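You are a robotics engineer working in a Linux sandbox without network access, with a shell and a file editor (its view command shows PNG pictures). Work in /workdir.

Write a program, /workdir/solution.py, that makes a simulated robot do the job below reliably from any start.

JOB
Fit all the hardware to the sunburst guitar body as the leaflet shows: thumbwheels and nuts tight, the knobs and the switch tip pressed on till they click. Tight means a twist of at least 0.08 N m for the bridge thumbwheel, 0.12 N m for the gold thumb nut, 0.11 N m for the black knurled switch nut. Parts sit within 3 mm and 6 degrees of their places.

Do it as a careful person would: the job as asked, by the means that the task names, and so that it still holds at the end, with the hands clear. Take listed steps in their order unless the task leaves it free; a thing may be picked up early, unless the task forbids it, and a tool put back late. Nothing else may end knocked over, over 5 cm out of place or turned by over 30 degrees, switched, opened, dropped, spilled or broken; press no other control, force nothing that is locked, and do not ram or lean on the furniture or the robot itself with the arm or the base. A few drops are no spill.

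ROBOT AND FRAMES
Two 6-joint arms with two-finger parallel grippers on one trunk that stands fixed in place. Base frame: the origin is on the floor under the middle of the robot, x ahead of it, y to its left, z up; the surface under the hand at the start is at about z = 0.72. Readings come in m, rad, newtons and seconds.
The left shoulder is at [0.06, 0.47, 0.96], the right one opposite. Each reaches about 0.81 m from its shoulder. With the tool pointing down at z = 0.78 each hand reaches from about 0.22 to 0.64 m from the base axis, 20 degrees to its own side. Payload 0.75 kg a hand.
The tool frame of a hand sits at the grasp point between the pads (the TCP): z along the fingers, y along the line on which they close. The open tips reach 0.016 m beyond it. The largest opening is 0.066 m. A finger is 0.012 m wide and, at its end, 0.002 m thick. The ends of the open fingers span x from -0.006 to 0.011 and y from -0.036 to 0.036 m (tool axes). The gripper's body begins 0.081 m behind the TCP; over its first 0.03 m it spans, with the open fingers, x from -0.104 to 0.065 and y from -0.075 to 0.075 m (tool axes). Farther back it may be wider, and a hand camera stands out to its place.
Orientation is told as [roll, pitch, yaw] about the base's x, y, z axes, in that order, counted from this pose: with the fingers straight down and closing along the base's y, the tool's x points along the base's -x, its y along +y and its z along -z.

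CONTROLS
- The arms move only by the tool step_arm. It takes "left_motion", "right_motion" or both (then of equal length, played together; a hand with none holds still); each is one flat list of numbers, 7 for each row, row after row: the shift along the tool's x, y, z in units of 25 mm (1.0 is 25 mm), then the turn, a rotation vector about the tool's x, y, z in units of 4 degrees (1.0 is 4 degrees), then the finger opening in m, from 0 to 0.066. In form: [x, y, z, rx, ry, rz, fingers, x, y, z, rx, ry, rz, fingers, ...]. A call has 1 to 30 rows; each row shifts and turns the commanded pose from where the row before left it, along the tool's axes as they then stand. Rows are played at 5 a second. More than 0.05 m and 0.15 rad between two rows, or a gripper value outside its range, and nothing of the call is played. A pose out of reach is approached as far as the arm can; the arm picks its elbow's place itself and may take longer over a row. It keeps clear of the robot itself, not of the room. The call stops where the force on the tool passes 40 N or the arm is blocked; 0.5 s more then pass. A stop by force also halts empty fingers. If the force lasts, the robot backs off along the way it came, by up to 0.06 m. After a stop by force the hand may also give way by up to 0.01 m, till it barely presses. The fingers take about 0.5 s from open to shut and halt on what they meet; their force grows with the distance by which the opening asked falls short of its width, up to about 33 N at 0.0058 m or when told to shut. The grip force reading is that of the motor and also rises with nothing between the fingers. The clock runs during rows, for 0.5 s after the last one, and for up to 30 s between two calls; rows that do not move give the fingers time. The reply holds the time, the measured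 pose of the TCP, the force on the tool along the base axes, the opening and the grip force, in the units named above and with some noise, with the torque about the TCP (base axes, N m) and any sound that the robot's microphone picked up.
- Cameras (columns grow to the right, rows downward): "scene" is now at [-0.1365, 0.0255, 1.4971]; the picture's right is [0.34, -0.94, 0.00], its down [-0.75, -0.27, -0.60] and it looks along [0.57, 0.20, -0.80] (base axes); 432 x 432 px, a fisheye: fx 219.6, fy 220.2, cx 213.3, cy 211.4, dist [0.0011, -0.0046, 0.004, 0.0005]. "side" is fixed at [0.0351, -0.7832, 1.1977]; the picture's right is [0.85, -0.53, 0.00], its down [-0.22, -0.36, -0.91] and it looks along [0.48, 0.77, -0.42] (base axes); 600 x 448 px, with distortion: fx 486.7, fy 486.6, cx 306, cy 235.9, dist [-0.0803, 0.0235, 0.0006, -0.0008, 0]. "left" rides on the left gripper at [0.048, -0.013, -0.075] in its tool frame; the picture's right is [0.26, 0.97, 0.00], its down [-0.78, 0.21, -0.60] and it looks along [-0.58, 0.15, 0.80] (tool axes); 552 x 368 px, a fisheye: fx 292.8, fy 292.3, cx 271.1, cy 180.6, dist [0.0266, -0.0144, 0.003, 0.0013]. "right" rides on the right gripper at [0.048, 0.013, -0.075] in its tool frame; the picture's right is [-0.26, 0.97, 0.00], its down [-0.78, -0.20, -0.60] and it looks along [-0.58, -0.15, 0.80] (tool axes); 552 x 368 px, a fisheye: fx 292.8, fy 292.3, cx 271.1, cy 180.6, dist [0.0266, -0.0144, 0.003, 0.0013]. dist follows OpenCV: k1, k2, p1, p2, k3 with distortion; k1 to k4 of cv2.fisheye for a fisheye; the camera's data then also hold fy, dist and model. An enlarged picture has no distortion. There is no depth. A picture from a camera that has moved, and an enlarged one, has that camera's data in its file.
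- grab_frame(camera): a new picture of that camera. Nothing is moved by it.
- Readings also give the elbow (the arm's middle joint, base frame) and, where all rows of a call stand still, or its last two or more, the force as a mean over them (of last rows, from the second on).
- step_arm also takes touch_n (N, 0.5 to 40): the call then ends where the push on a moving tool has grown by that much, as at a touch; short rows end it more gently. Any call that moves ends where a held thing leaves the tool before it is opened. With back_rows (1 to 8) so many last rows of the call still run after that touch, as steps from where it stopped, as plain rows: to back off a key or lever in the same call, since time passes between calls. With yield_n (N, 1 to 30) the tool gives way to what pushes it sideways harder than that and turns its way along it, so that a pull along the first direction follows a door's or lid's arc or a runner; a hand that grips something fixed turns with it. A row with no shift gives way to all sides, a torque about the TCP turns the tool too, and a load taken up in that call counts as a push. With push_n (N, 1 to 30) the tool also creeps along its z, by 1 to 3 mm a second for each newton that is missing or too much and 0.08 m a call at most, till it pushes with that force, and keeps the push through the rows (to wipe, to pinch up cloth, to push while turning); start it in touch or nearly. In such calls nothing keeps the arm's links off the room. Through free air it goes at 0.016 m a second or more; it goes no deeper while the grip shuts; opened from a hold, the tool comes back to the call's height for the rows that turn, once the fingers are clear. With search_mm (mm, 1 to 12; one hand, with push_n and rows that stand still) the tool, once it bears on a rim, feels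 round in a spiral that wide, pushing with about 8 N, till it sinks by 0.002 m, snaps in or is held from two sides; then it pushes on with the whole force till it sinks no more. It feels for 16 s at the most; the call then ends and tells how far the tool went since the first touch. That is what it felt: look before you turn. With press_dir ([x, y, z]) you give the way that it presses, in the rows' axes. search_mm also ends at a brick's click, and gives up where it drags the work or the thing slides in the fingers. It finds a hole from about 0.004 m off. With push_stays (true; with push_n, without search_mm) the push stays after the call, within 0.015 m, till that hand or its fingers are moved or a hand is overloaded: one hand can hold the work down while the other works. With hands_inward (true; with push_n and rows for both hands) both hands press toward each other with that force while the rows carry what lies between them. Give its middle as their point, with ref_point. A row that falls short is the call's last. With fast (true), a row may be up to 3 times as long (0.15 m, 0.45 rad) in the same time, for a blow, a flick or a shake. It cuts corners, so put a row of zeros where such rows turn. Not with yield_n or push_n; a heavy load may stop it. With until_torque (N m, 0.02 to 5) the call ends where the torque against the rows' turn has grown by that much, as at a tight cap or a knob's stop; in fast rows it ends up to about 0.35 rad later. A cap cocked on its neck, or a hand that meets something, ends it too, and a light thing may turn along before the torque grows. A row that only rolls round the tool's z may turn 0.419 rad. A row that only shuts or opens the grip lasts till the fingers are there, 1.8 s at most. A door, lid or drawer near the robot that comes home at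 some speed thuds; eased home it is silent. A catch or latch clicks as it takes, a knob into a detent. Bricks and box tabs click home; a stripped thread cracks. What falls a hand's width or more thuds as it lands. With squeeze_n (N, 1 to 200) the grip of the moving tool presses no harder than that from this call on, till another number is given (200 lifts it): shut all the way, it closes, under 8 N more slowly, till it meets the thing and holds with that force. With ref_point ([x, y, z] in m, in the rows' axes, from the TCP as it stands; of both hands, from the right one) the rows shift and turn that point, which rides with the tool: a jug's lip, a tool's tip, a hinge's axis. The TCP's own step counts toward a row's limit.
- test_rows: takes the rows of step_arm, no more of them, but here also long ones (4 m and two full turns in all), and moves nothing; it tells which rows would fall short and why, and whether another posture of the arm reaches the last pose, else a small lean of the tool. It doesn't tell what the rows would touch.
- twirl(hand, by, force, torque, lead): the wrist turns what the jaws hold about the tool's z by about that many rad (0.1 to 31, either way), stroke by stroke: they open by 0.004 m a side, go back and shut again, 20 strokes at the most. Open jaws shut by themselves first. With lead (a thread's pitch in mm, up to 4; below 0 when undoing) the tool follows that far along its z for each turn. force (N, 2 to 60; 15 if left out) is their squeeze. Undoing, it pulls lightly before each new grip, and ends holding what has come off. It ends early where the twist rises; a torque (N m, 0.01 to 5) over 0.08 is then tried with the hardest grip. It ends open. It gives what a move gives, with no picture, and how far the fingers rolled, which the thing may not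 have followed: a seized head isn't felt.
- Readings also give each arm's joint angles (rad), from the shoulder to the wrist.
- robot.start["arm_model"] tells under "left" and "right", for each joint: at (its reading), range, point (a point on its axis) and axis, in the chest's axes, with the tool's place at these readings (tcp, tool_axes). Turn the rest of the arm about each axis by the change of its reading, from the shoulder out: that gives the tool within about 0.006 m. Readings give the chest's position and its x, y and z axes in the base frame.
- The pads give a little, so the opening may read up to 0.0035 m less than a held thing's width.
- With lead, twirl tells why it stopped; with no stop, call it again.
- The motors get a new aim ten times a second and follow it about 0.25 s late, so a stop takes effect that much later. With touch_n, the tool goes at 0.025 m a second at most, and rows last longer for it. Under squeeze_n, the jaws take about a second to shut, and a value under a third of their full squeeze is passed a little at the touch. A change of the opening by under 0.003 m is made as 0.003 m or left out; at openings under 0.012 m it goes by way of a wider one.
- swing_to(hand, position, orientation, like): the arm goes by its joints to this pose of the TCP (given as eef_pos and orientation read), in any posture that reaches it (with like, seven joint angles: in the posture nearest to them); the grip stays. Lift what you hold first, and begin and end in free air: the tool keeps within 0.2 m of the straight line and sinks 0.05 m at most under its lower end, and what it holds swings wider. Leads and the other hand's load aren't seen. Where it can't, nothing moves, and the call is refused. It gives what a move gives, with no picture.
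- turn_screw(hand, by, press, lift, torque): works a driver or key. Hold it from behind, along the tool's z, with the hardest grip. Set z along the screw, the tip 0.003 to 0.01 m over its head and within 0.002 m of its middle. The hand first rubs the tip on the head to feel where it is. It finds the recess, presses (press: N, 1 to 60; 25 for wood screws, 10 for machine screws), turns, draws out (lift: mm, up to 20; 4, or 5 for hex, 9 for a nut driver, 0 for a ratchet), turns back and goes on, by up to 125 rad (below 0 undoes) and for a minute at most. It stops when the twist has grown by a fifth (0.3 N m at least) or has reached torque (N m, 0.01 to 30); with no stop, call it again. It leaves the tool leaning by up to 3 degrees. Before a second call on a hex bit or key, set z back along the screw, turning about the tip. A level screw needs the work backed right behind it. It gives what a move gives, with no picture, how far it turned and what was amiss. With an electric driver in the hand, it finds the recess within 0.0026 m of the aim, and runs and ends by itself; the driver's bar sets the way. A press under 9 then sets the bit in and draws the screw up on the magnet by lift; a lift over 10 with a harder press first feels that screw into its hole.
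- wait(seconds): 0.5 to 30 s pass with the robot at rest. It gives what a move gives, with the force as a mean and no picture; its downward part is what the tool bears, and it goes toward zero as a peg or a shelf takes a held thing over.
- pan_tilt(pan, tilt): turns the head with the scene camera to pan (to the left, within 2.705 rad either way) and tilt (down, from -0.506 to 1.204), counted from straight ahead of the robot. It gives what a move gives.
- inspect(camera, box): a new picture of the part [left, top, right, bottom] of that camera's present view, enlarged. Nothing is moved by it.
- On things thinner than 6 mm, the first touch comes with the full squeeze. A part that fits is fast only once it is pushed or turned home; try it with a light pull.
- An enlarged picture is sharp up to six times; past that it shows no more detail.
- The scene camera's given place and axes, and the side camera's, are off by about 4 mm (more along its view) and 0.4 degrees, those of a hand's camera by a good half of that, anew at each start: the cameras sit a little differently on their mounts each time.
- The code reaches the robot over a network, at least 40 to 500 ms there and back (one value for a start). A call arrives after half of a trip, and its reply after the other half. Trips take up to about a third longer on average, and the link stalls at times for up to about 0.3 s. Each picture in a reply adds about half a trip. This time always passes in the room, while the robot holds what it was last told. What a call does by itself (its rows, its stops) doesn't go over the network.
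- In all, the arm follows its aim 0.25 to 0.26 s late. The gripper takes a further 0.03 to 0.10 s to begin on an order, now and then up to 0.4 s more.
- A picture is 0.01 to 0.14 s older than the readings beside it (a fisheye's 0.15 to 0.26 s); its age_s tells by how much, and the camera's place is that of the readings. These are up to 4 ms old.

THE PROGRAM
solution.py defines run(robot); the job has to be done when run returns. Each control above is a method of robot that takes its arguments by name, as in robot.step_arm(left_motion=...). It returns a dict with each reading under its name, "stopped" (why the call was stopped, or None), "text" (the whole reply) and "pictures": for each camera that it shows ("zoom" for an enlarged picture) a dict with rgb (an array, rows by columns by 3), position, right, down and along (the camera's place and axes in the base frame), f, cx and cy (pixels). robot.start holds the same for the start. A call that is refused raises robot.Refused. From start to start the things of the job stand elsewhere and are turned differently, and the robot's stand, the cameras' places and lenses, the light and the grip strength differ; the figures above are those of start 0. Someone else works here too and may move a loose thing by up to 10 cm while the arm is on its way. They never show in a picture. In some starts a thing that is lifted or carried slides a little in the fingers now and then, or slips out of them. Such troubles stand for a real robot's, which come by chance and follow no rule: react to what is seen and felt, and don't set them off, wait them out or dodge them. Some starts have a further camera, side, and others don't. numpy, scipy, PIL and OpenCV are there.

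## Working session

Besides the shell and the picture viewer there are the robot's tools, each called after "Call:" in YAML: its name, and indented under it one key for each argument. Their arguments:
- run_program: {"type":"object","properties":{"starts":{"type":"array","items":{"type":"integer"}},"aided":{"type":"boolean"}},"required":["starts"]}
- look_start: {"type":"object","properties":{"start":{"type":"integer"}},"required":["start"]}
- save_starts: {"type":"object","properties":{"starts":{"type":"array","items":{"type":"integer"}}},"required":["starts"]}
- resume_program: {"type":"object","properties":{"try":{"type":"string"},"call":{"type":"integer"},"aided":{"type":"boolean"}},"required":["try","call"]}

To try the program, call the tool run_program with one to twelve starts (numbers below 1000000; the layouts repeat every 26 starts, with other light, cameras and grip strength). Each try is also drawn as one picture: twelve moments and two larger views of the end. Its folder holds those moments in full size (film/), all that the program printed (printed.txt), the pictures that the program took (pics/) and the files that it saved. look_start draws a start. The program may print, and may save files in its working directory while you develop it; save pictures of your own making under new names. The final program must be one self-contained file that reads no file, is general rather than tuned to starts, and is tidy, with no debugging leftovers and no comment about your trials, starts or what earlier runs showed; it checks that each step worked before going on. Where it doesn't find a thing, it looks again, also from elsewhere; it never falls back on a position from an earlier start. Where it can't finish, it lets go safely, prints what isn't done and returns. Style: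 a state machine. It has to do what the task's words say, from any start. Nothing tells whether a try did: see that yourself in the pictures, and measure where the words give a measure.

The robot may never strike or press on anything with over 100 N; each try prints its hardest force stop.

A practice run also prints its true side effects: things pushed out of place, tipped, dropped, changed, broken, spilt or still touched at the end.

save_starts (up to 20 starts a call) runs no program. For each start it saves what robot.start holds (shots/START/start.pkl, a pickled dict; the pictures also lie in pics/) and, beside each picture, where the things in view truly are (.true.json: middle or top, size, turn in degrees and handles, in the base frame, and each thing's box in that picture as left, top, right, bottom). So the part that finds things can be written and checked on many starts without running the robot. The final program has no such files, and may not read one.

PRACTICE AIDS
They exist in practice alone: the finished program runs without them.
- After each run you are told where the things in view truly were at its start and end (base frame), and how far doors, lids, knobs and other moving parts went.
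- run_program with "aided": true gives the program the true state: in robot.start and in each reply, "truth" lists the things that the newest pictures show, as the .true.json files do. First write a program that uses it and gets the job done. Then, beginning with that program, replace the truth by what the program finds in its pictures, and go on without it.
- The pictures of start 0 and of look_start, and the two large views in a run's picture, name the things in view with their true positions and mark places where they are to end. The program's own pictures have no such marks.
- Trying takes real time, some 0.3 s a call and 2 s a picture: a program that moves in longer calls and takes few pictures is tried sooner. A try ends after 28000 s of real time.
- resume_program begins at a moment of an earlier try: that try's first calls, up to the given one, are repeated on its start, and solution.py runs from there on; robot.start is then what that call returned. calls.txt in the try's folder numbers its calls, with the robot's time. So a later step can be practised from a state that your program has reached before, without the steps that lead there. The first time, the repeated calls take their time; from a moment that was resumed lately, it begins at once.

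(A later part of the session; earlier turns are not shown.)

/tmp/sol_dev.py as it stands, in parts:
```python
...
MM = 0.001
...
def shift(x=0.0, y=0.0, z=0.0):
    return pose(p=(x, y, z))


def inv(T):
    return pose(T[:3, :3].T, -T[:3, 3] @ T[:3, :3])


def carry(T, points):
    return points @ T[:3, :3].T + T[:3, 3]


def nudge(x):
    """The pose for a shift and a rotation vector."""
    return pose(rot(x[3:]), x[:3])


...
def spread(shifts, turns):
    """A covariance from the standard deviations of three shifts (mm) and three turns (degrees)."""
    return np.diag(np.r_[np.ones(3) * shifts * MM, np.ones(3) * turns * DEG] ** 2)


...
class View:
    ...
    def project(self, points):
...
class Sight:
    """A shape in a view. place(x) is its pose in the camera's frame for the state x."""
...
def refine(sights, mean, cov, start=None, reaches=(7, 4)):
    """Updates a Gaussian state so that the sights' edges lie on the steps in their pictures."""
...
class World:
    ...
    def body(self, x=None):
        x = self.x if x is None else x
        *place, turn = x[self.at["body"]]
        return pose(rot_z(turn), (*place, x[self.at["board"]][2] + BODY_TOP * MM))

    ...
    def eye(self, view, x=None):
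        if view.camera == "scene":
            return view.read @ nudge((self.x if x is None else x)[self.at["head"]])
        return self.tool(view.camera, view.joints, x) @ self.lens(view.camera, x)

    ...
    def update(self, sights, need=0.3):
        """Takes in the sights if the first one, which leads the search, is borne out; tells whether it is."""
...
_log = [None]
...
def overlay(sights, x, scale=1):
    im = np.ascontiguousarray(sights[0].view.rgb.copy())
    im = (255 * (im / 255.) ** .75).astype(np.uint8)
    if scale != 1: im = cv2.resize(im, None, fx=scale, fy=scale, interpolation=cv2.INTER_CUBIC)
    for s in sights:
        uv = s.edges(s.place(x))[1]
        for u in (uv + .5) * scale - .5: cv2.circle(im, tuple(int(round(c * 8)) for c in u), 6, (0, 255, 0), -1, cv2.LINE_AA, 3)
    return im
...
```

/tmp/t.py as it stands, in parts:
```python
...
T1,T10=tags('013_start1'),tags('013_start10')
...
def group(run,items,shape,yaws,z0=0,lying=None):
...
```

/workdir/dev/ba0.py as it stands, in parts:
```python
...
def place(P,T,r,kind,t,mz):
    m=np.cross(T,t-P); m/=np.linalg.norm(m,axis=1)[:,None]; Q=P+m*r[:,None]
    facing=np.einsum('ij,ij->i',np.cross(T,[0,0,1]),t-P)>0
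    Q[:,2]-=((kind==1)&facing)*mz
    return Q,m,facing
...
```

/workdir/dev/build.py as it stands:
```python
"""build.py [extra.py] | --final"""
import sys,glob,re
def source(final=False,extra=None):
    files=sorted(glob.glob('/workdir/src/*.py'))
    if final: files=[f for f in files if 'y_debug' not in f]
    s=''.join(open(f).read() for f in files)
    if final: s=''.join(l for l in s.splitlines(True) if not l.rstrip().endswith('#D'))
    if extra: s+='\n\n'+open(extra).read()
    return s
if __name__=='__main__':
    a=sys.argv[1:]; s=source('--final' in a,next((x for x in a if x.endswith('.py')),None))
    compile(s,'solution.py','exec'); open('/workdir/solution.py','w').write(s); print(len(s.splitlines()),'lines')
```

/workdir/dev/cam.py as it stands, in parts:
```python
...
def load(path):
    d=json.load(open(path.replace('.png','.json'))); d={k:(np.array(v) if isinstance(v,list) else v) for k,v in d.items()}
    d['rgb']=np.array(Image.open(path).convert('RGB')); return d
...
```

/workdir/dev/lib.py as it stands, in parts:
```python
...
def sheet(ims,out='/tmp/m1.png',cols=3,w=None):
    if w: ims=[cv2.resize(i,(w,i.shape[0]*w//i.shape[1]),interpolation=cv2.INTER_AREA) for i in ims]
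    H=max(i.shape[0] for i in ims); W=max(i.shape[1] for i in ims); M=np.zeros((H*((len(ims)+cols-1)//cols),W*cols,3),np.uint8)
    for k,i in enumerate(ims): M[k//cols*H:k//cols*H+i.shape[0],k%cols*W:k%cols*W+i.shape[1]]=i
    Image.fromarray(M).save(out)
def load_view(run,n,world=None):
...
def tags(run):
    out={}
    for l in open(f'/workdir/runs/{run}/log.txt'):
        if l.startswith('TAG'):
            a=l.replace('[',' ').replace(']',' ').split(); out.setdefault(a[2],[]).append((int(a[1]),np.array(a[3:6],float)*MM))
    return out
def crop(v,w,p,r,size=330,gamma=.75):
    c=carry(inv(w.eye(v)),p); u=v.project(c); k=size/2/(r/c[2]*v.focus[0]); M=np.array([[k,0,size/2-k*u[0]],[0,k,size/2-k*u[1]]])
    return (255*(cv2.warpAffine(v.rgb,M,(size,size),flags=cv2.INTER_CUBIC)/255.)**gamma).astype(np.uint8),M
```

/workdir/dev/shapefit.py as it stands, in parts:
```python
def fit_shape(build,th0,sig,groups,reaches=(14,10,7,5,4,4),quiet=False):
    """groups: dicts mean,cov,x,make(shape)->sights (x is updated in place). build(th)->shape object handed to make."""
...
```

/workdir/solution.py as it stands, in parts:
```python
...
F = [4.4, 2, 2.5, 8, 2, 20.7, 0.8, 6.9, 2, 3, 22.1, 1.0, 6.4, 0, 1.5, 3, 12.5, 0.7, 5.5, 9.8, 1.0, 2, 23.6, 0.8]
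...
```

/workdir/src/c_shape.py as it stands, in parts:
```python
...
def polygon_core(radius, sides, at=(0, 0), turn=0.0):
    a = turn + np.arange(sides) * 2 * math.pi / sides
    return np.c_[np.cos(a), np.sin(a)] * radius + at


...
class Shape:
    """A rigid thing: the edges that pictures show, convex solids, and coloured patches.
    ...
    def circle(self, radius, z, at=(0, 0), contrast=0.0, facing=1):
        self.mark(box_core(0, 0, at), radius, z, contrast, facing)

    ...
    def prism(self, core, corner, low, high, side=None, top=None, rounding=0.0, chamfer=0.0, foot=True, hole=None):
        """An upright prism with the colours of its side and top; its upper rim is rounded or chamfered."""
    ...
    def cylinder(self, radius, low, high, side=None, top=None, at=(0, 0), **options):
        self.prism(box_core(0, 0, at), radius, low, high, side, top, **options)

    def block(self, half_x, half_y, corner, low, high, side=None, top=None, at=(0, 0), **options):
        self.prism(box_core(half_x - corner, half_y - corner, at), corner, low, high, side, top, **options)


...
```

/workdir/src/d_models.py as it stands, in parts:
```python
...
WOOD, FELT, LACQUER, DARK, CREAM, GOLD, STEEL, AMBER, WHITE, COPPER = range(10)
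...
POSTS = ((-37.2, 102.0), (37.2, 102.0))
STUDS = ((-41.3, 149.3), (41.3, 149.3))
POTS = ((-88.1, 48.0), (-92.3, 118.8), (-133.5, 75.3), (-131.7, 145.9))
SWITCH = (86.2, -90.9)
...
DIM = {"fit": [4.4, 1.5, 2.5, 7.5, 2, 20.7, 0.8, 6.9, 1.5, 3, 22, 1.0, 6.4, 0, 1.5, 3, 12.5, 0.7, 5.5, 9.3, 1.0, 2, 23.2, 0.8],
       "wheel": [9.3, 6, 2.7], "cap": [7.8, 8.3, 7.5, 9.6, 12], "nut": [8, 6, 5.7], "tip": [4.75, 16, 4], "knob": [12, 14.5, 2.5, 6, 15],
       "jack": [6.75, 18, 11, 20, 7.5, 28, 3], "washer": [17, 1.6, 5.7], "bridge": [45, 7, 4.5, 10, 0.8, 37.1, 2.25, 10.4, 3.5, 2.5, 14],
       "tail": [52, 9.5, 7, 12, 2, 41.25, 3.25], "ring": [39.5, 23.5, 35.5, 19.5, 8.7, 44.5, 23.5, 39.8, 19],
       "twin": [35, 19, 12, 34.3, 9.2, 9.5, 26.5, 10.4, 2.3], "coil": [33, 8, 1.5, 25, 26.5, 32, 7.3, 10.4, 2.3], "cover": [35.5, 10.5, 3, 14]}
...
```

```bash
cd /workdir; ls; ls runs | tail -8; ls shots/1 shots/1/pics; cat /tmp/t.py; cat dev/shapefit.py; python3 -c "
import pickle,numpy as np
np.set_printoptions(precision=2,suppress=True,linewidth=200)
print(pickle.load(open('/tmp/dims.pkl','rb')))"
```

```text
dev
pics
runs
shots
solution.py
src
start0
009_start0
010_start0
011_start0
011_start10
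012_start1
012_start10
013_start1
013_start10
shots/1:
pics
start.pkl

shots/1/pics:
000_left.json
000_left.png
000_left.true.json
000_right.json
000_right.png
000_right.true.json
000_scene.json
000_scene.png
000_scene.true.json
000_side.json
000_side.png
000_side.true.json
exec(open('/workdir/dev/lib.py').read()); exec(open('/workdir/dev/shapefit.py').read())
np.set_printoptions(precision=2); _log[0]=open('/dev/null','w')
T1,T10=tags('013_start1'),tags('013_start10')
def cov_join(a,n): 
    C=np.zeros((6+6*n,)*2); C[:6,:6]=a
    for i in range(n): C[6+6*i:12+6*i,6+6*i:12+6*i]=spread(.3,.07)
    return C
def group(run,items,shape,yaws,z0=0,lying=None):
    V=[load_view(run,n) for n,_ in items]; w=V[0][1]; p=items[0][1].copy(); p[2]=w.board()[2,3]+z0*MM
    backs=[inv(w.eye(v)) for v,w in V]; scr=[w.screens(v) for v,w in V]; best=None
    for yaw in yaws:
        base=pose(rot_z(yaw*DEG),p); L=np.eye(4) if lying is None else lying
        def make(sh,base=base,L=L): return [Sight(v,sh,lambda x,i=i:nudge(x[6+6*i:12+6*i])@backs[i]@base@nudge(x[:6])@L,scr[i]) for i,(v,w) in enumerate(V)]
        C=cov_join(spread(np.array([4,4,.3]),np.array([.05,.05,(12 if lying is not None else 2 if len(shape.edges)>330 else .01)])),len(V)); S=make(shape); m=np.zeros(len(C))
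        for s in S:
            x=search(s,m,C); x,_=refine(S,m,C,x,(20,12,8)); sc=np.mean([s.match for s in S])
            if best is None or sc>best[0]: best=(sc,dict(mean=m,cov=C,x=x,make=make))
    return best[1]
lie=pose(rot_y(np.pi/2),(-.008,0,.00475))
J=[('wheel',wheel_shape,[('013_start1','bridge_thumbwheel',[0])]),('cap',cap_nut_shape,[('013_start1','gold_thumb_nut',[0])]),('nut',switch_nut_shape,[('013_start1','nut',[0]),('013_start10','nut',[0])]),
('tip',tip_shape,[('013_start1','tip',range(0,360,30),0,lie),('013_start10','tip',range(0,360,30),0,lie)]),('knob',lambda:knob_shape(DARK),[('013_start1','black',[0])]),('jack',jack_shape,[('013_start1','barrel_jack',[0])]),('washer',washer_shape,[('013_start1','cream_switch_washer',[0],8)]),
('bridge',bridge_shape,[('013_start1','six-saddle_bridge',[116]),('013_start10','six-saddle_bridge',[-23])]),('tail',tailpiece_shape,[('013_start1','gold_tailpiece',[0]),('013_start10','gold_tailpiece',[0])]),('ring',ring_shape,[('013_start1','pickup_ring',[89]),('013_start10','pickup_ring',[76])]),
('twin',lambda:twin_shape(DARK),[('013_start1','black_twin-coil_pickup',[0]),('013_start1','cream_twin-coil_pickup',[42]),('013_start10','cream_twin-coil_pickup',[-2])]),('coil',coil_shape,[('013_start1','narrow_copper_coil',[99])]),('cover',cover_shape,[('013_start1','white_coil_cover',[120])])]
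ims=[]; out={}
for key,fn,gs in J:
    if len(sys.argv)>1 and key not in sys.argv: continue
    G=[group(g[0],(T1 if g[0].endswith('1') else T10)[g[1]],fn(),*g[2:]) for g in gs]
    def bld(th): DIM[key]=th; return fn()
    th,sd=fit_shape(bld,np.array(DIM[key])+.0123,.7,G,(14,10,7,5,4,4),True); bld(th); out[key]=th; print(key,th,sd,[round(float(s.match),2) for g in G for s in g['sights']],G[0]['x'][:3]*1e3)
    ims+=[overlay([s],G[0]['x']) for s in G[0]['sights'][1:]]
pickle.dump(out,open('/tmp/dims.pkl','wb')); sheet(ims[:14],cols=5,w=340); sheet(ims[14:] or ims,'/tmp/m2.png',cols=4,w=420)
def fit_shape(build,th0,sig,groups,reaches=(14,10,7,5,4,4),quiet=False):
    """groups: dicts mean,cov,x,make(shape)->sights (x is updated in place). build(th)->shape object handed to make."""
    th=np.array(th0,float); th0=th.copy(); sig=np.ones(len(th))*sig; K=len(th)
    for reach in reaches:
        shp=build(th); alt=[build(th+1e-3*e) for e in np.eye(K)]; G=[]
        for g in groups:
            S=g['make'](shp); A=[g['make'](a) for a in alt]; act=np.flatnonzero(np.diag(g['cov'])); items=[]
            for i,s in enumerate(S):
                if not s.measure(g['x'],reach): continue
                uv,n=s.drawn; kept=s.kept; T=s.place(g['x']); Jt=np.zeros((len(uv),K))
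                for k in range(K):
                    a=A[k][i]
                    if a.shape is s.shape or len(a.shape.edges)!=len(s.shape.edges) or np.array_equal(a.shape.edges,s.shape.edges): continue
                    a.shown=lambda T,p,m:np.arange(len(p)); u2=a.edges(T)[1]; both,i1,i2=np.intersect1d(kept,a.kept,return_indices=True); Jt[i1,k]=dot(u2[i2]-uv[i1],n[i1])/1e-3
                Jt[abs(Jt)>200]=0
                items.append((s,s.rows@s.motion(g['x'],act),Jt))
            G.append(items); g['sights']=S; g['dx']=np.zeros(len(g['x']))
        dth=np.zeros(K)
        for width in reach*np.array([.5,.35,.22,.12,.06]):
            Hs=np.diag(1/sig**2); gs=(th0-th)/sig**2; back=[]
            for g,items in zip(groups,G):
                n=len(g['x']); H=np.zeros((n+K,n+K)); b=np.zeros(n+K)
                for s,Jx,Jt in items:
                    J=np.hstack([Jx,Jt]); miss=s.offsets-(J@np.r_[g['dx'],dth])[:,None]; w=s.strength*np.exp(-.5*(miss/np.hypot(width,s.noise)[:,None])**2); tot=w.sum(1); tg=dot(w,s.offsets)/(tot+1e-9)
                    W=J.T*(.3*s.share*tot/(tot+.25)/(s.noise**2+.25*width**2)); H+=W@J; b+=W@tg
                    s.match=(s.strength*np.exp(-.5*(miss/(1.3*s.noise[:,None]))**2)).max(1)@s.lengths/s.length
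                Gn=np.linalg.inv(np.eye(n)+g['cov']@H[:n,:n]); C=Gn@g['cov']; d0=Gn@(g['cov']@b[:n]+g['mean']-g['x'])
                Hs+=H[n:,n:]-H[n:,:n]@C@H[:n,n:]; gs+=b[n:]-H[n:,:n]@d0; back.append((d0,C@H[:n,n:]))
            dth=np.linalg.solve(Hs,gs)
            for g,(d0,M) in zip(groups,back): g['dx']=d0-M@dth
        th=th+dth
        for g in groups: g['x']=g['x']+g['dx']
    if not quiet: print('match',np.round(np.mean([s.match for g in groups for s in g['sights'] if s.length>20]),3))
    return th,np.sqrt(np.diag(np.linalg.inv(Hs)))
{'wheel': array([9.11, 6.54, 2.84]), 'cap': array([ 7.91,  9.08,  7.43, 10.23, 12.01]), 'nut': array([8.25, 5.93, 5.84]), 'tip': array([ 5.04, 17.02,  4.69]), 'knob': array([11.89, 15.59,  3.02,  6.03, 15.32]), 'jack': array([ 7.06, 19.17, 11.06, 19.18,  7.55, 27.26,  3.15]), 'washer': array([17.04,  1.56,  5.91]), 'bridge': array([45.  ,  6.95,  5.2 ,  8.41, -0.02, 37.67,  2.37, 10.42,  3.81,  2.35, 12.94]), 'tail': array([52.32,  9.52,  7.23, 10.14,  1.98, 41.35,  3.39]), 'ring': array([39.51, 23.48, 35.99, 19.88,  8.43, 44.46, 23.51, 40.27, 18.11]), 'twin': array([34.84, 18.32, 12.39, 35.09,  9.5 ,  9.54, 26.85, 10.05,  2.31]), 'coil': array([33.07,  7.81,  1.31, 24.09, 26.03, 32.04,  7.75, 10.08,  2.24]), 'cover': array([36.  , 10.72,  3.29, 13.72])}
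```

View /workdir/start0/pics/000_side.png

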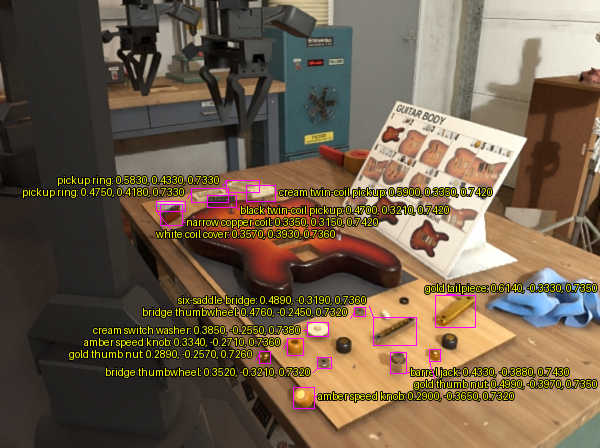

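```bash
cd /workdir; cat > /tmp/v.py <<'E'
exec(open('/workdir/dev/lib.py').read())
T=tags('013_start10'); print({k:[n for n,_ in v] for k,v in T.items()})
ims=[]
for k,v in T.items():
    if k.startswith('fit'):
        for n,p in v[:3]:
            view,w=load_view('013_start10',n); ims.append(crop(view,w,p,.018,260)[0])
sheet(ims,cols=6)
T=tags('013_start1'); ims=[]
for k,v in T.items():
    for n,p in v[1:3]:
        view,w=load_view('013_start1',n); ims.append(cv2.resize((255*(view.rgb/255.)**.75).astype(np.uint8),(260,260),interpolation=cv2.INTER_AREA))
sheet(ims,'/tmp/m2.png',cols=6)
E
python3 /tmp/v.py
```

```text
{'fit-37_102': [10, 12, 14], 'fit-41_149': [16, 18, 20], 'fit37_102': [22, 24, 26], 'fit41_149': [28, 30, 32], 'fit-88_48': [34, 36, 38], 'fit-92_118': [40, 42, 44], 'fit-133_75': [46, 48, 50], 'fit-131_145': [52, 54, 56], 'pickup_ring': [58, 60, 62], 'cream_twin-coil_pickup': [64, 66, 68], 'fit86_-90': [76, 78, 80], 'amber_speed_knob': [82, 84, 86], 'nut': [88, 90, 92], 'six-saddle_bridge': [94, 96, 98], 'gold_tailpiece': [100, 102, 104], 'tip': [106, 108, 110]}
```

View /tmp/m1.png

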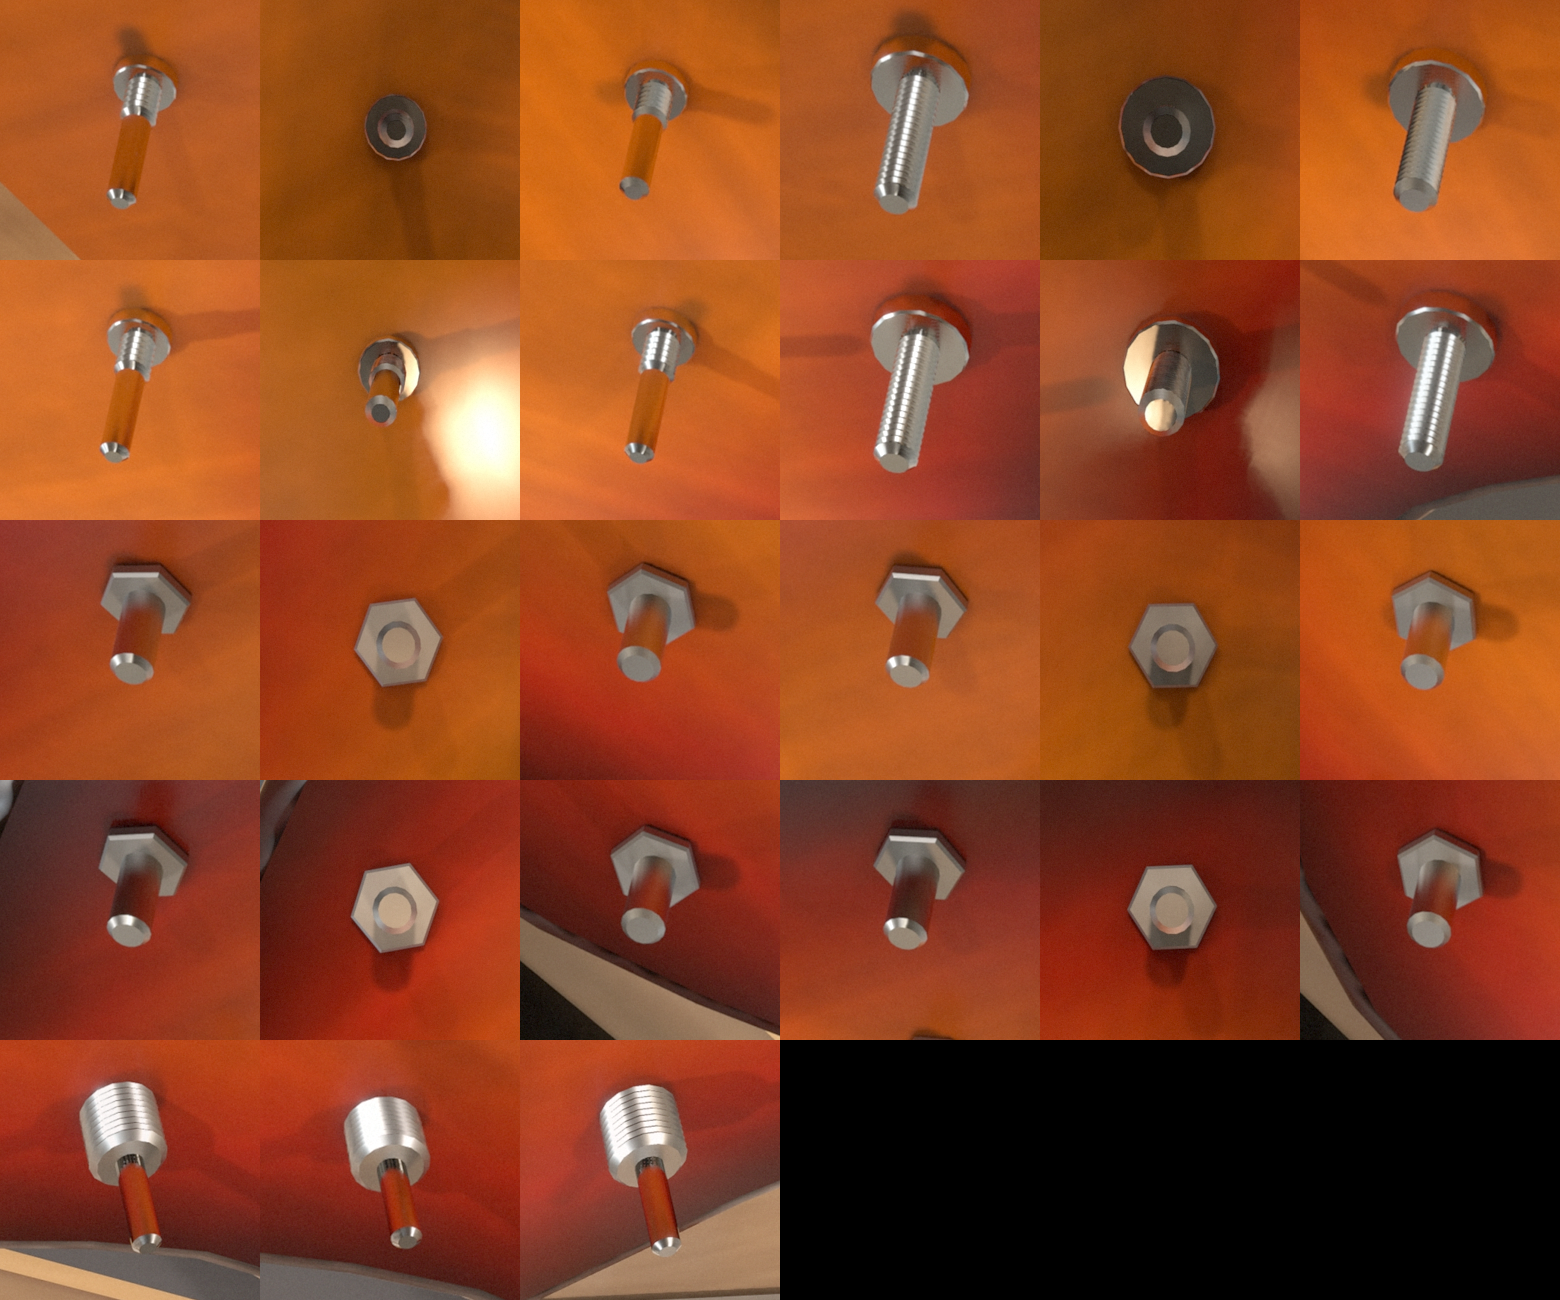

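View /tmp/m2.png

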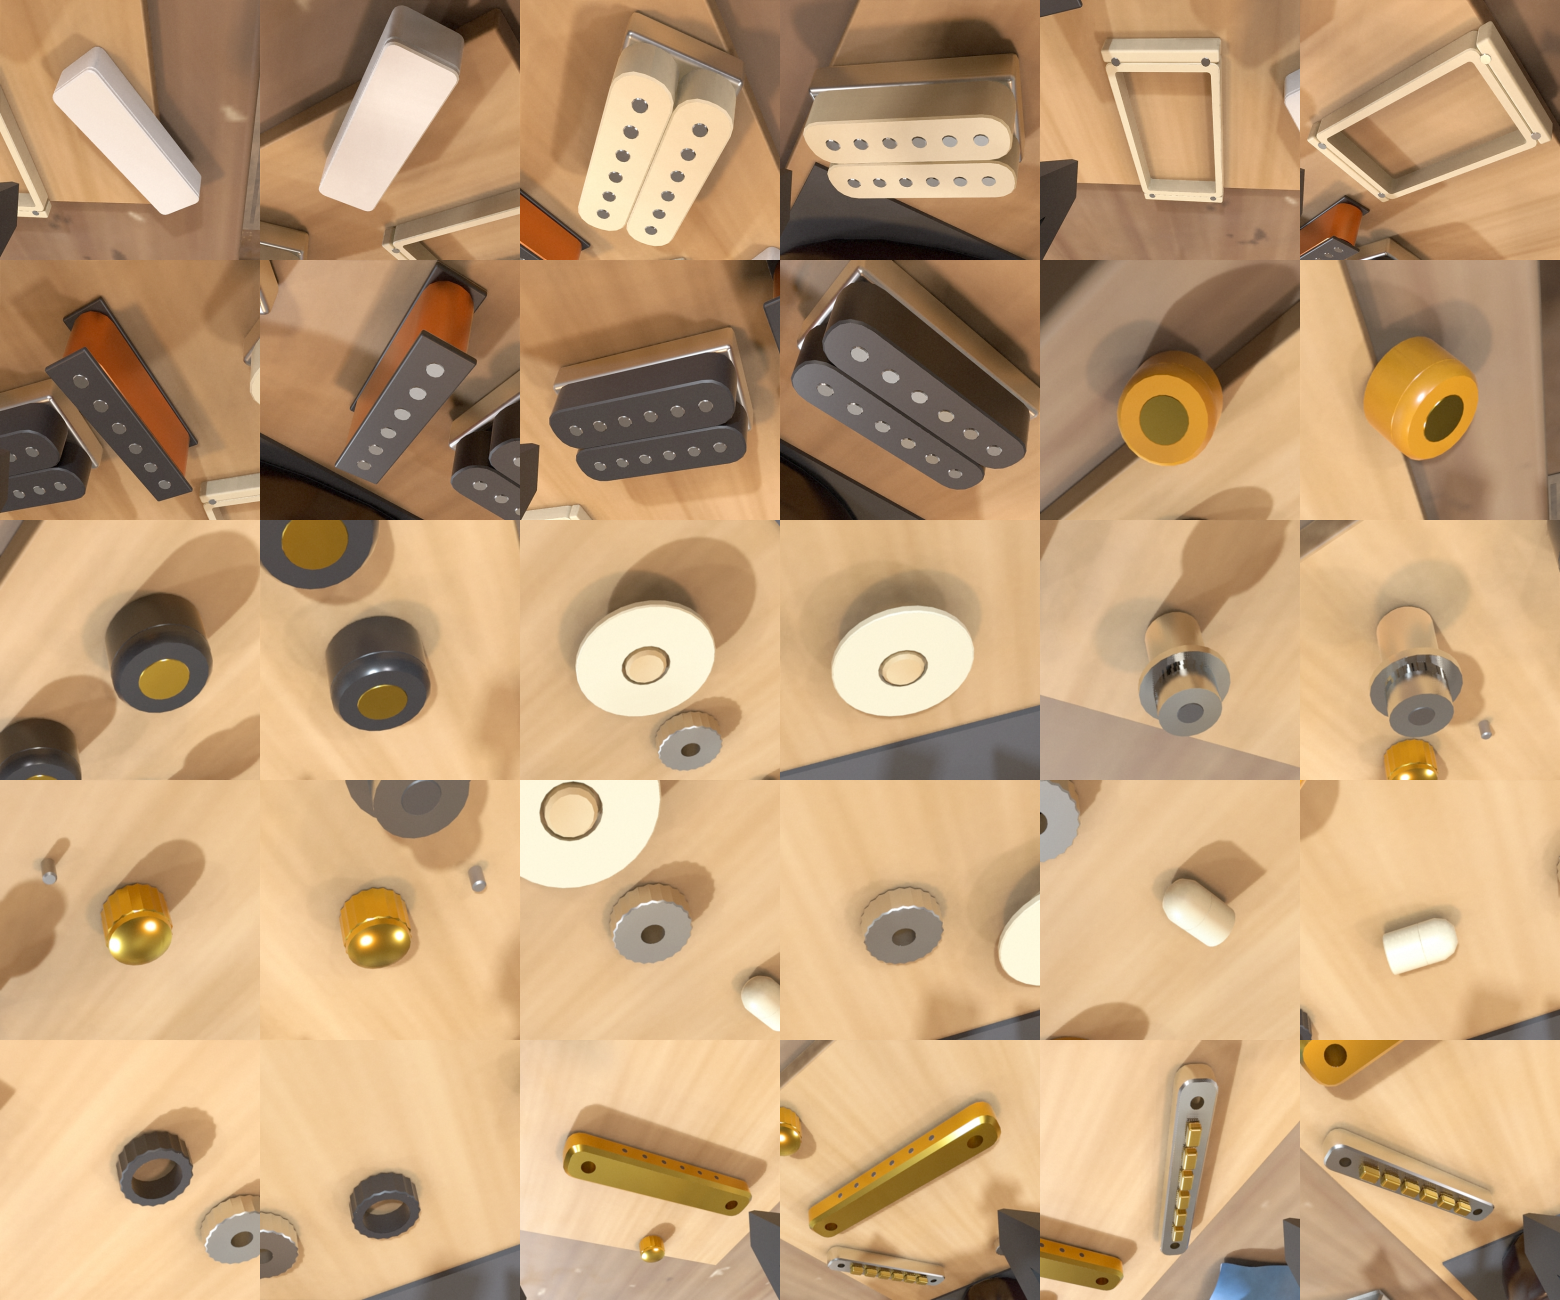

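```bash
cd /workdir; cat > /tmp/f.py <<'E'
exec(open('/workdir/dev/lib.py').read()); exec(open('/workdir/dev/shapefit.py').read())
np.set_printoptions(precision=2); _log[0]=open('/dev/null','w')
T=tags('013_start10')
def post(F):
    s=Shape(.6); s.cylinder(F[0],0,F[1],chamfer=F[2]); s.cylinder(F[3],F[1],F[4],chamfer=.5,foot=False); s.cylinder(F[5],F[4],F[6],chamfer=F[7],foot=False); return s
def stud(F):
    s=Shape(.6); s.cylinder(F[0],0,F[1],chamfer=F[2]); s.cylinder(F[3],F[1],F[4],chamfer=F[5],foot=False); return s
def pot(F):
    s=Shape(.6); s.prism(polygon_core(F[0],6,turn=F[1]*.1),0,0,F[2]); s.cylinder(F[3],F[2],F[4],chamfer=F[5],foot=False); return s
def sw(F):
    s=Shape(.6); s.cylinder(F[0],0,F[1],chamfer=F[2]); s.cylinder(F[3],F[1],F[4],chamfer=F[5],foot=False); return s
ims=[]
for fn,th0,ats in ((post,[4.4,2,.4,2.5,8,2,20.5,.8],POSTS),(stud,[6.9,2.6,.5,3,22,1],STUDS),(pot,[6.5,0,2,3,12.5,.7],POTS),(sw,[5.5,9.2,1,2,23.2,.7],[SWITCH])):
    G=[]
    for at in ats:
        V=[load_view('013_start10',n) for n,_ in T['fit%d_%d'%tuple(at)]]
        bases=[inv(w.eye(v))@w.body()@shift(at[0]*MM,at[1]*MM) for v,w in V]; n=len(V)
        C=np.zeros((6+6*n,)*2); C[:6,:6]=spread(np.array([.7,.7,.15]),.01)
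        for i in range(n): C[6+6*i:12+6*i,6+6*i:12+6*i]=spread(.25,.05)
        def make(sh,V=V,bases=bases): return [Sight(v,sh,lambda x,i=i:nudge(x[6+6*i:12+6*i])@bases[i]@nudge(x[:6])) for i,(v,w) in enumerate(V)]
        m=np.zeros(len(C)); x,_=refine(make(fn(th0)),m,C,None,(20,12,8)); G.append(dict(mean=m,cov=C,x=x,make=make))
    th,sd=fit_shape(fn,np.array(th0)+.0123,.6,G,(12,9,7,5,4,4)); print(fn.__name__,th,sd,[g['x'][:3]*1e3 for g in G])
    for s in G[0]['sights']:
        im=overlay([s],G[0]['x']); c=s.view.project(carry(s.place(G[0]['x']),np.array([0,0,.008]))).astype(int); ims.append(cv2.resize(cv2.getRectSubPix(im,(260,260),tuple(map(float,c))),(390,390)))
sheet(ims,cols=4)
E
python3 /tmp/f.py
```

```text
match 0.754
post [ 4.47  1.71 -0.    2.52  8.02  2.   21.06  0.82] [0.01 0.04 0.02 0.02 0.06 0.01 0.06 0.03] [array([ 0.01, -0.12,  0.21]), array([-0.18,  0.14,  0.08])]
match 0.78
stud [ 6.94  2.59 -0.    3.01 22.07  1.03] [0.01 0.04 0.01 0.01 0.05 0.02] [array([ 0.1 , -0.34,  0.12]), array([-0.64,  0.1 ,  0.1 ])]
match 0.804
pot [ 6.59  0.    1.25  3.01 12.4  -0.01] [0.01 0.03 0.03 0.01 0.03 0.01] [array([-0.11,  0.57,  0.23]), array([-0.15, -0.15,  0.24]), array([0.02, 0.22, 0.25]), array([ 0.04, -0.34,  0.24])]
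match 0.729
sw [ 5.49  9.11  1.02  2.   23.15  0.82] [0.02 0.05 0.03 0.02 0.07 0.04] [array([-0.04, -0.14,  0.04])]
```

View /tmp/m1.png

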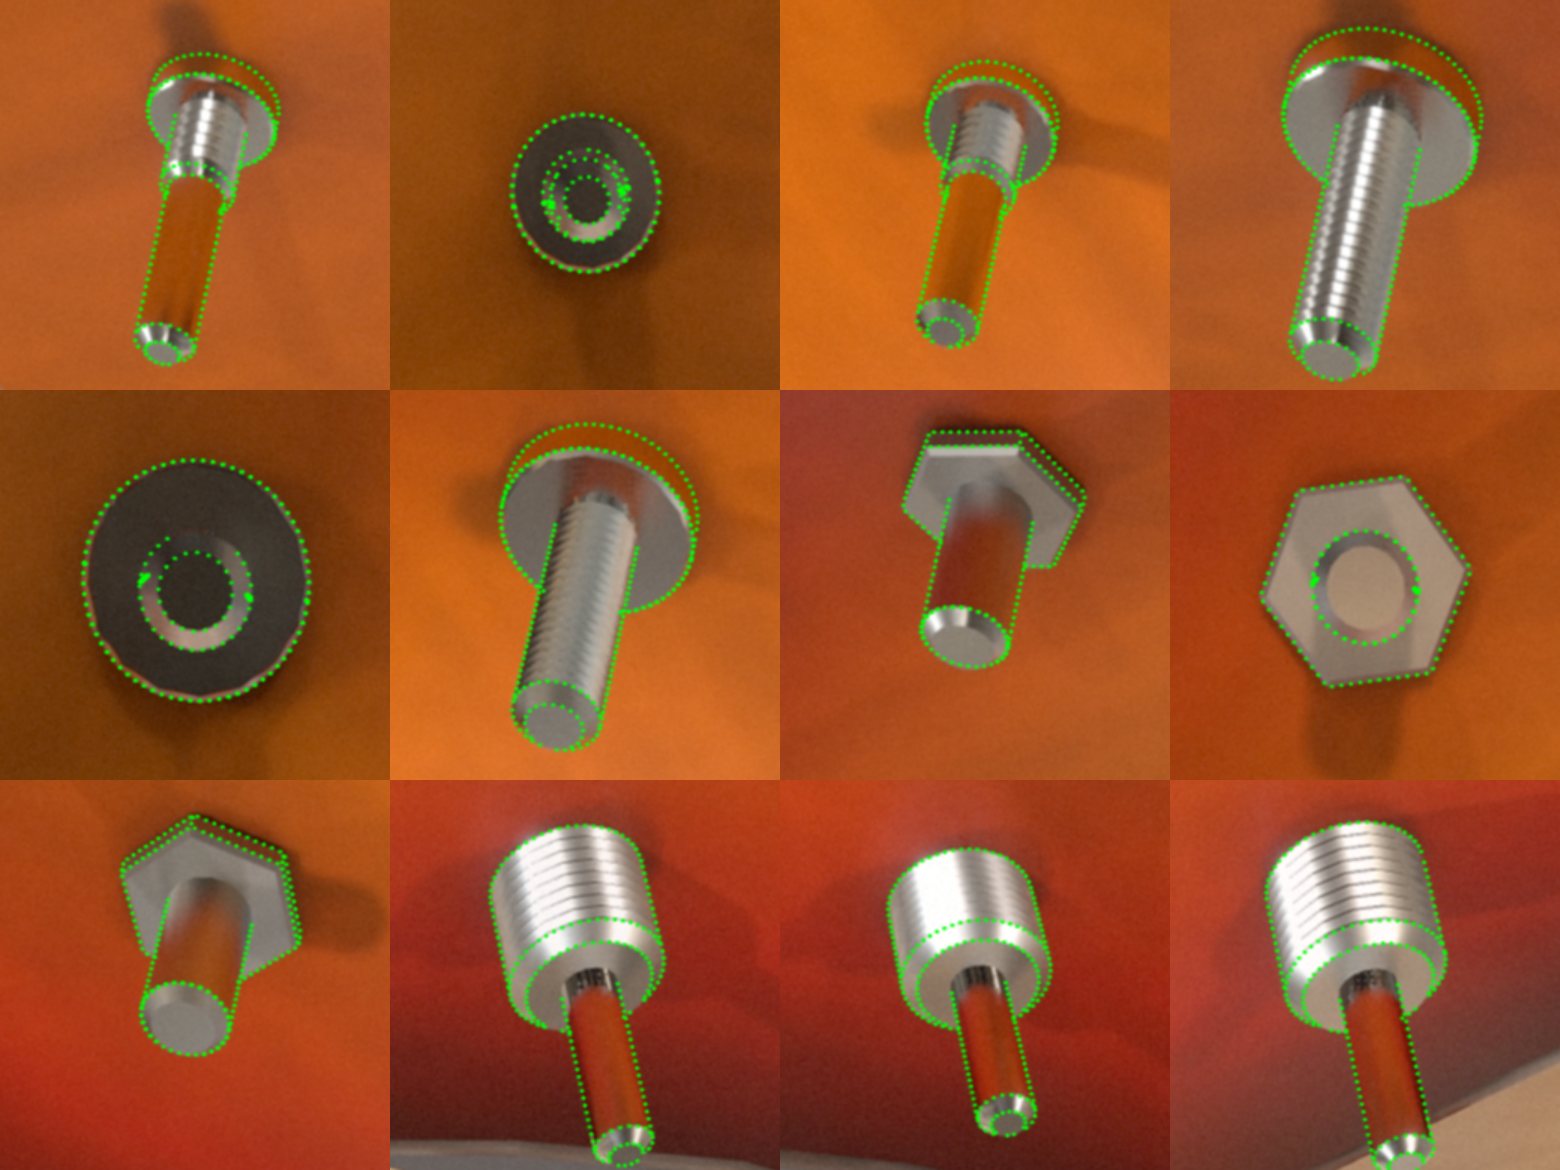

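```bash
cd /workdir; python3 - <<'E'
import json
for t in json.load(open('shots/1/pics/000_scene.true.json'))['things'] if isinstance(json.load(open('shots/1/pics/000_scene.true.json')),dict) else json.load(open('shots/1/pics/000_scene.true.json')): print(t)
E
cat > /tmp/v.py <<'E'
exec(open('/workdir/dev/lib.py').read())
ims=[]
for run,keys in (('013_start1',['six-saddle_bridge','gold_tailpiece','barrel_jack']),('013_start10',['six-saddle_bridge','gold_tailpiece','amber_speed_knob'])):
  T=tags(run)
  for k in keys:
    for n,p in T[k][1:3]:
        view,w=load_view(run,n); ims.append(cv2.resize((255*(view.rgb/255.)**.75).astype(np.uint8),(400,400),interpolation=cv2.INTER_AREA))
print(view.rgb.shape)
sheet(ims,'/tmp/m2.png',cols=4)
E
python3 /tmp/v.py
```

```text
{'name': 'cream twin-coil pickup', 'centre': [0.334, 0.363, 0.742], 'size': [0.038, 0.07, 0.027], 'yaw': 132.0, 'tilt': 0, 'foot_top_z': [0.729, 0.756], 'box': [168, 171, 182, 188]}
{'name': 'pickup ring', 'centre': [0.59, 0.468, 0.733], 'size': [0.047, 0.089, 0.009], 'yaw': -90.0, 'tilt': 0, 'foot_top_z': [0.729, 0.738], 'box': [169, 130, 184, 144]}
{'name': 'black twin-coil pickup', 'centre': [0.475, 0.385, 0.742], 'size': [0.038, 0.07, 0.027], 'yaw': -90.0, 'tilt': 0, 'foot_top_z': [0.729, 0.756], 'box': [176, 147, 190, 162]}
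{'name': 'pickup ring', 'centre': [0.384, 0.478, 0.733], 'size': [0.047, 0.089, 0.009], 'yaw': 179.0, 'tilt': 0, 'foot_top_z': [0.729, 0.738], 'box': [145, 160, 167, 173]}
{'name': 'narrow copper coil', 'centre': [0.413, 0.379, 0.742], 'size': [0.016, 0.066, 0.027], 'yaw': -171.0, 'tilt': 0, 'foot_top_z': [0.729, 0.756], 'box': [170, 161, 185, 170]}
{'name': 'white coil cover', 'centre': [0.308, 0.476, 0.736], 'size': [0.021, 0.071, 0.014], 'yaw': -150.0, 'tilt': 0, 'foot_top_z': [0.729, 0.743], 'box': [141, 175, 157, 183]}
{'name': 'six-saddle bridge', 'centre': [0.618, -0.245, 0.736], 'size': [0.014, 0.09, 0.014], 'yaw': 26.0, 'tilt': 0, 'foot_top_z': [0.729, 0.743], 'box': [308, 167, 324, 173]}
{'name': 'gold tailpiece', 'centre': [0.57, -0.315, 0.735], 'size': [0.019, 0.104, 0.012], 'yaw': -90.0, 'tilt': 0, 'foot_top_z': [0.729, 0.741], 'box': [326, 172, 332, 190]}
{'name': 'cream switch washer', 'centre': [0.385, -0.205, 0.738], 'size': [0.034, 0.034, 0.002], 'yaw': -90.0, 'tilt': 0, 'foot_top_z': [0.737, 0.739]}
{'name': 'barrel jack', 'centre': [0.385, -0.349, 0.743], 'size': [0.022, 0.022, 0.028], 'yaw': -90.0, 'tilt': 0, 'foot_top_z': [0.729, 0.757]}
{'name': 'bridge thumbwheel', 'centre': [0.546, -0.205, 0.732], 'size': [0.019, 0.019, 0.006], 'yaw': 104.0, 'tilt': 0, 'foot_top_z': [0.729, 0.735]}
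{'name': 'gold thumb nut', 'centre': [0.41, -0.303, 0.735], 'size': [0.016, 0.016, 0.012], 'yaw': -7.0, 'tilt': 0, 'foot_top_z': [0.729, 0.741]}
{'name': 'bridge thumbwheel', 'centre': [0.422, -0.219, 0.732], 'size': [0.019, 0.019, 0.006], 'yaw': 31.0, 'tilt': 0, 'foot_top_z': [0.729, 0.735]}
{'name': 'gold thumb nut', 'centre': [0.59, -0.369, 0.735], 'size': [0.016, 0.016, 0.012], 'yaw': 125.0, 'tilt': 0, 'foot_top_z': [0.729, 0.741]}
{'name': 'amber speed knob', 'centre': [0.476, -0.285, 0.736], 'size': [0.024, 0.024, 0.015], 'yaw': -155.0, 'tilt': 0, 'foot_top_z': [0.729, 0.744]}
{'name': 'amber speed knob', 'centre': [0.291, -0.269, 0.733], 'size': [0.024, 0.024, 0.015], 'yaw': 90.0, 'tilt': 31, 'foot_top_z': [0.72, 0.745]}
(552, 552, 3)
```

View /tmp/m2.png

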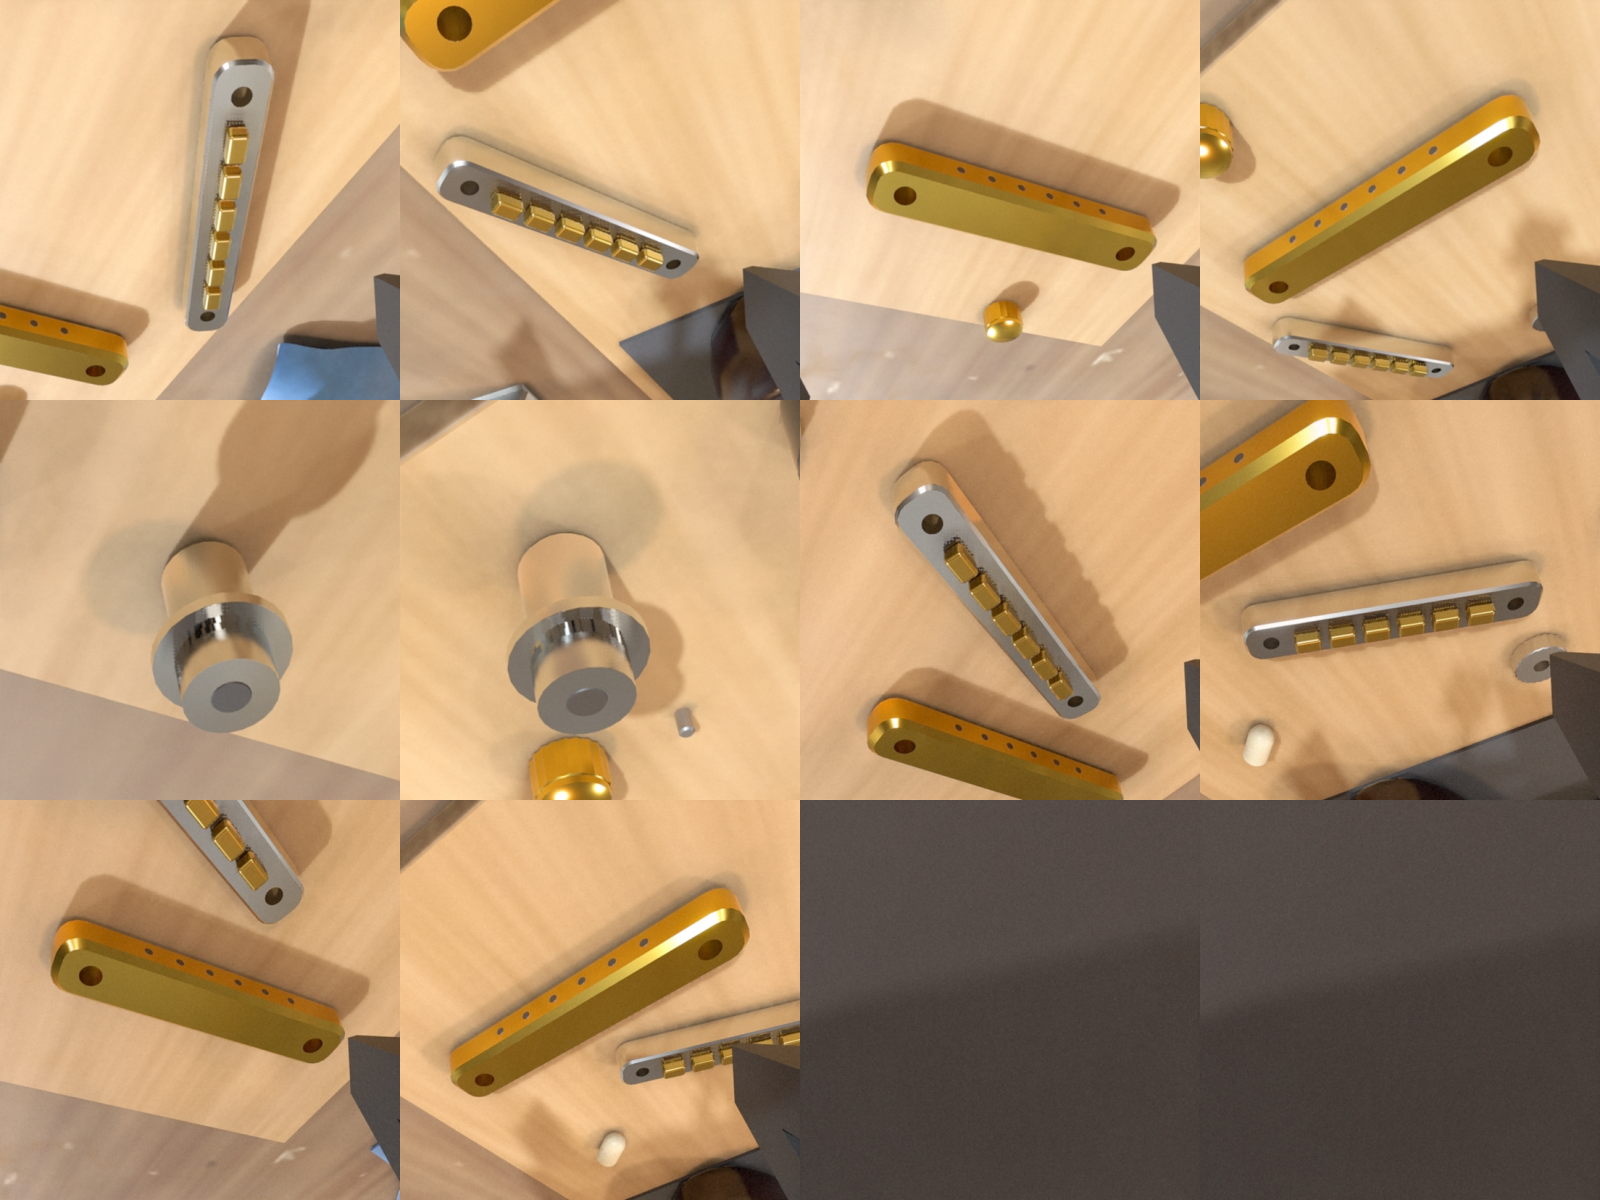

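```bash
cd /workdir; python3 - <<'E'
s=open('/tmp/t.py').read()
head=s[:s.index("lie=pose")]
head+='''
def bridge():
    F=DIM["b"]; shape=Shape(1.4); shape.block(F[0],F[1],F[2],F[3],F[4],None,STEEL,chamfer=F[5])
    for end in (-1,1): shape.circle(F[7],F[4],(end*F[6],0))
    for i in range(6): shape.block(F[9],F[10],.5,F[4],F[11],GOLD,GOLD,((i-2.5)*F[8],0),rounding=.5,foot=False)
    return shape
def tail():
    F=DIM["t"]; shape=Shape(1.6); shape.block(F[0],F[1],F[2],F[3],12,GOLD,GOLD,chamfer=F[4])
    for end in (-1,1): shape.circle(F[6],12,(end*F[5],0))
    return shape
def jack():
    F=DIM["j"]; shape=Shape(1.); shape.cylinder(F[0],0,F[1]); shape.cylinder(F[2],F[1],F[3],None,STEEL); shape.cylinder(F[4],F[3],28,None,STEEL,foot=False); shape.circle(F[5],28.2); return shape
def knob():
    F=DIM["k"]; shape=Shape(1.); shape.cylinder(F[0],F[1],F[2],DARK,DARK,rounding=F[3]); shape.circle(F[4],15.3); return shape
DIM.update(b=[45,7,5,1,10,1,37,2.4,10.4,3.6,2.4,14],t=[52,9.5,7.2,1.9,2,41.1,3.4],j=[7,18,11,20,7.5,3.1],k=[12,.5,15,3,6])
J=[('b',bridge,[('013_start1','six-saddle_bridge',[116]),('013_start10','six-saddle_bridge',[-23])]),('t',tail,[('013_start1','gold_tailpiece',[0]),('013_start10','gold_tailpiece',[0])]),('j',jack,[('013_start1','barrel_jack',[0])]),('k',knob,[('013_start1','black',[0])])]
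ims=[]
for key,fn,gs in J:
    G=[group(g[0],(T1 if g[0].endswith('1') else T10)[g[1]],fn(),*g[2:]) for g in gs]
    def bld(th): DIM[key]=th; return fn()
    th,sd=fit_shape(bld,np.array(DIM[key])+.0123,.3,G,(7,5,4,4),True); bld(th); print(key,th,sd,[round(float(s.match),2) for g in G for s in g['sights']],[g['x'][:3]*1e3 for g in G])
    ims+=[overlay([s],G[0]['x']) for s in G[0]['sights'][1:]]
sheet(ims,cols=4,w=400)
'''
open('/tmp/t2.py','w').write(head.replace("np.array([4,4,.3])","np.array([4,4,.6])"))
E
python3 /tmp/t2.py
```

```text
b [44.91  6.98  5.2   1.21 10.35  0.81 36.96  2.38 10.39  3.84  2.34 13.97] [0.06 0.01 0.09 0.17 0.16 0.01 0.05 0.02 0.02 0.02 0.02 0.16] [0.58, 0.6, 0.69, 0.52, 0.58, 0.72] [array([ 1.47, -1.94,  1.2 ]), array([-2.17, -0.25,  0.8 ])]
t [51.96  9.47  7.2   1.98  1.97 41.06  3.37] [0.07 0.02 0.09 0.04 0.02 0.06 0.03] [0.65, 0.8, 0.85, 0.86, 0.74, 0.87] [array([2.39, 1.57, 0.54]), array([-1.66,  0.33,  0.93])]
j [ 7.   17.85 11.   19.97  7.53  3.11] [0.04 0.09 0.03 0.05 0.02 0.03] [0.44, 0.62, 0.54] [array([ 3.37, -0.53,  1.07])]
k [11.88  0.06 15.53  2.99  6.01] [0.03 0.08 0.15 0.24 0.02] [0.5, 0.73, 0.65] [array([4.2 , 4.09, 1.07])]
```

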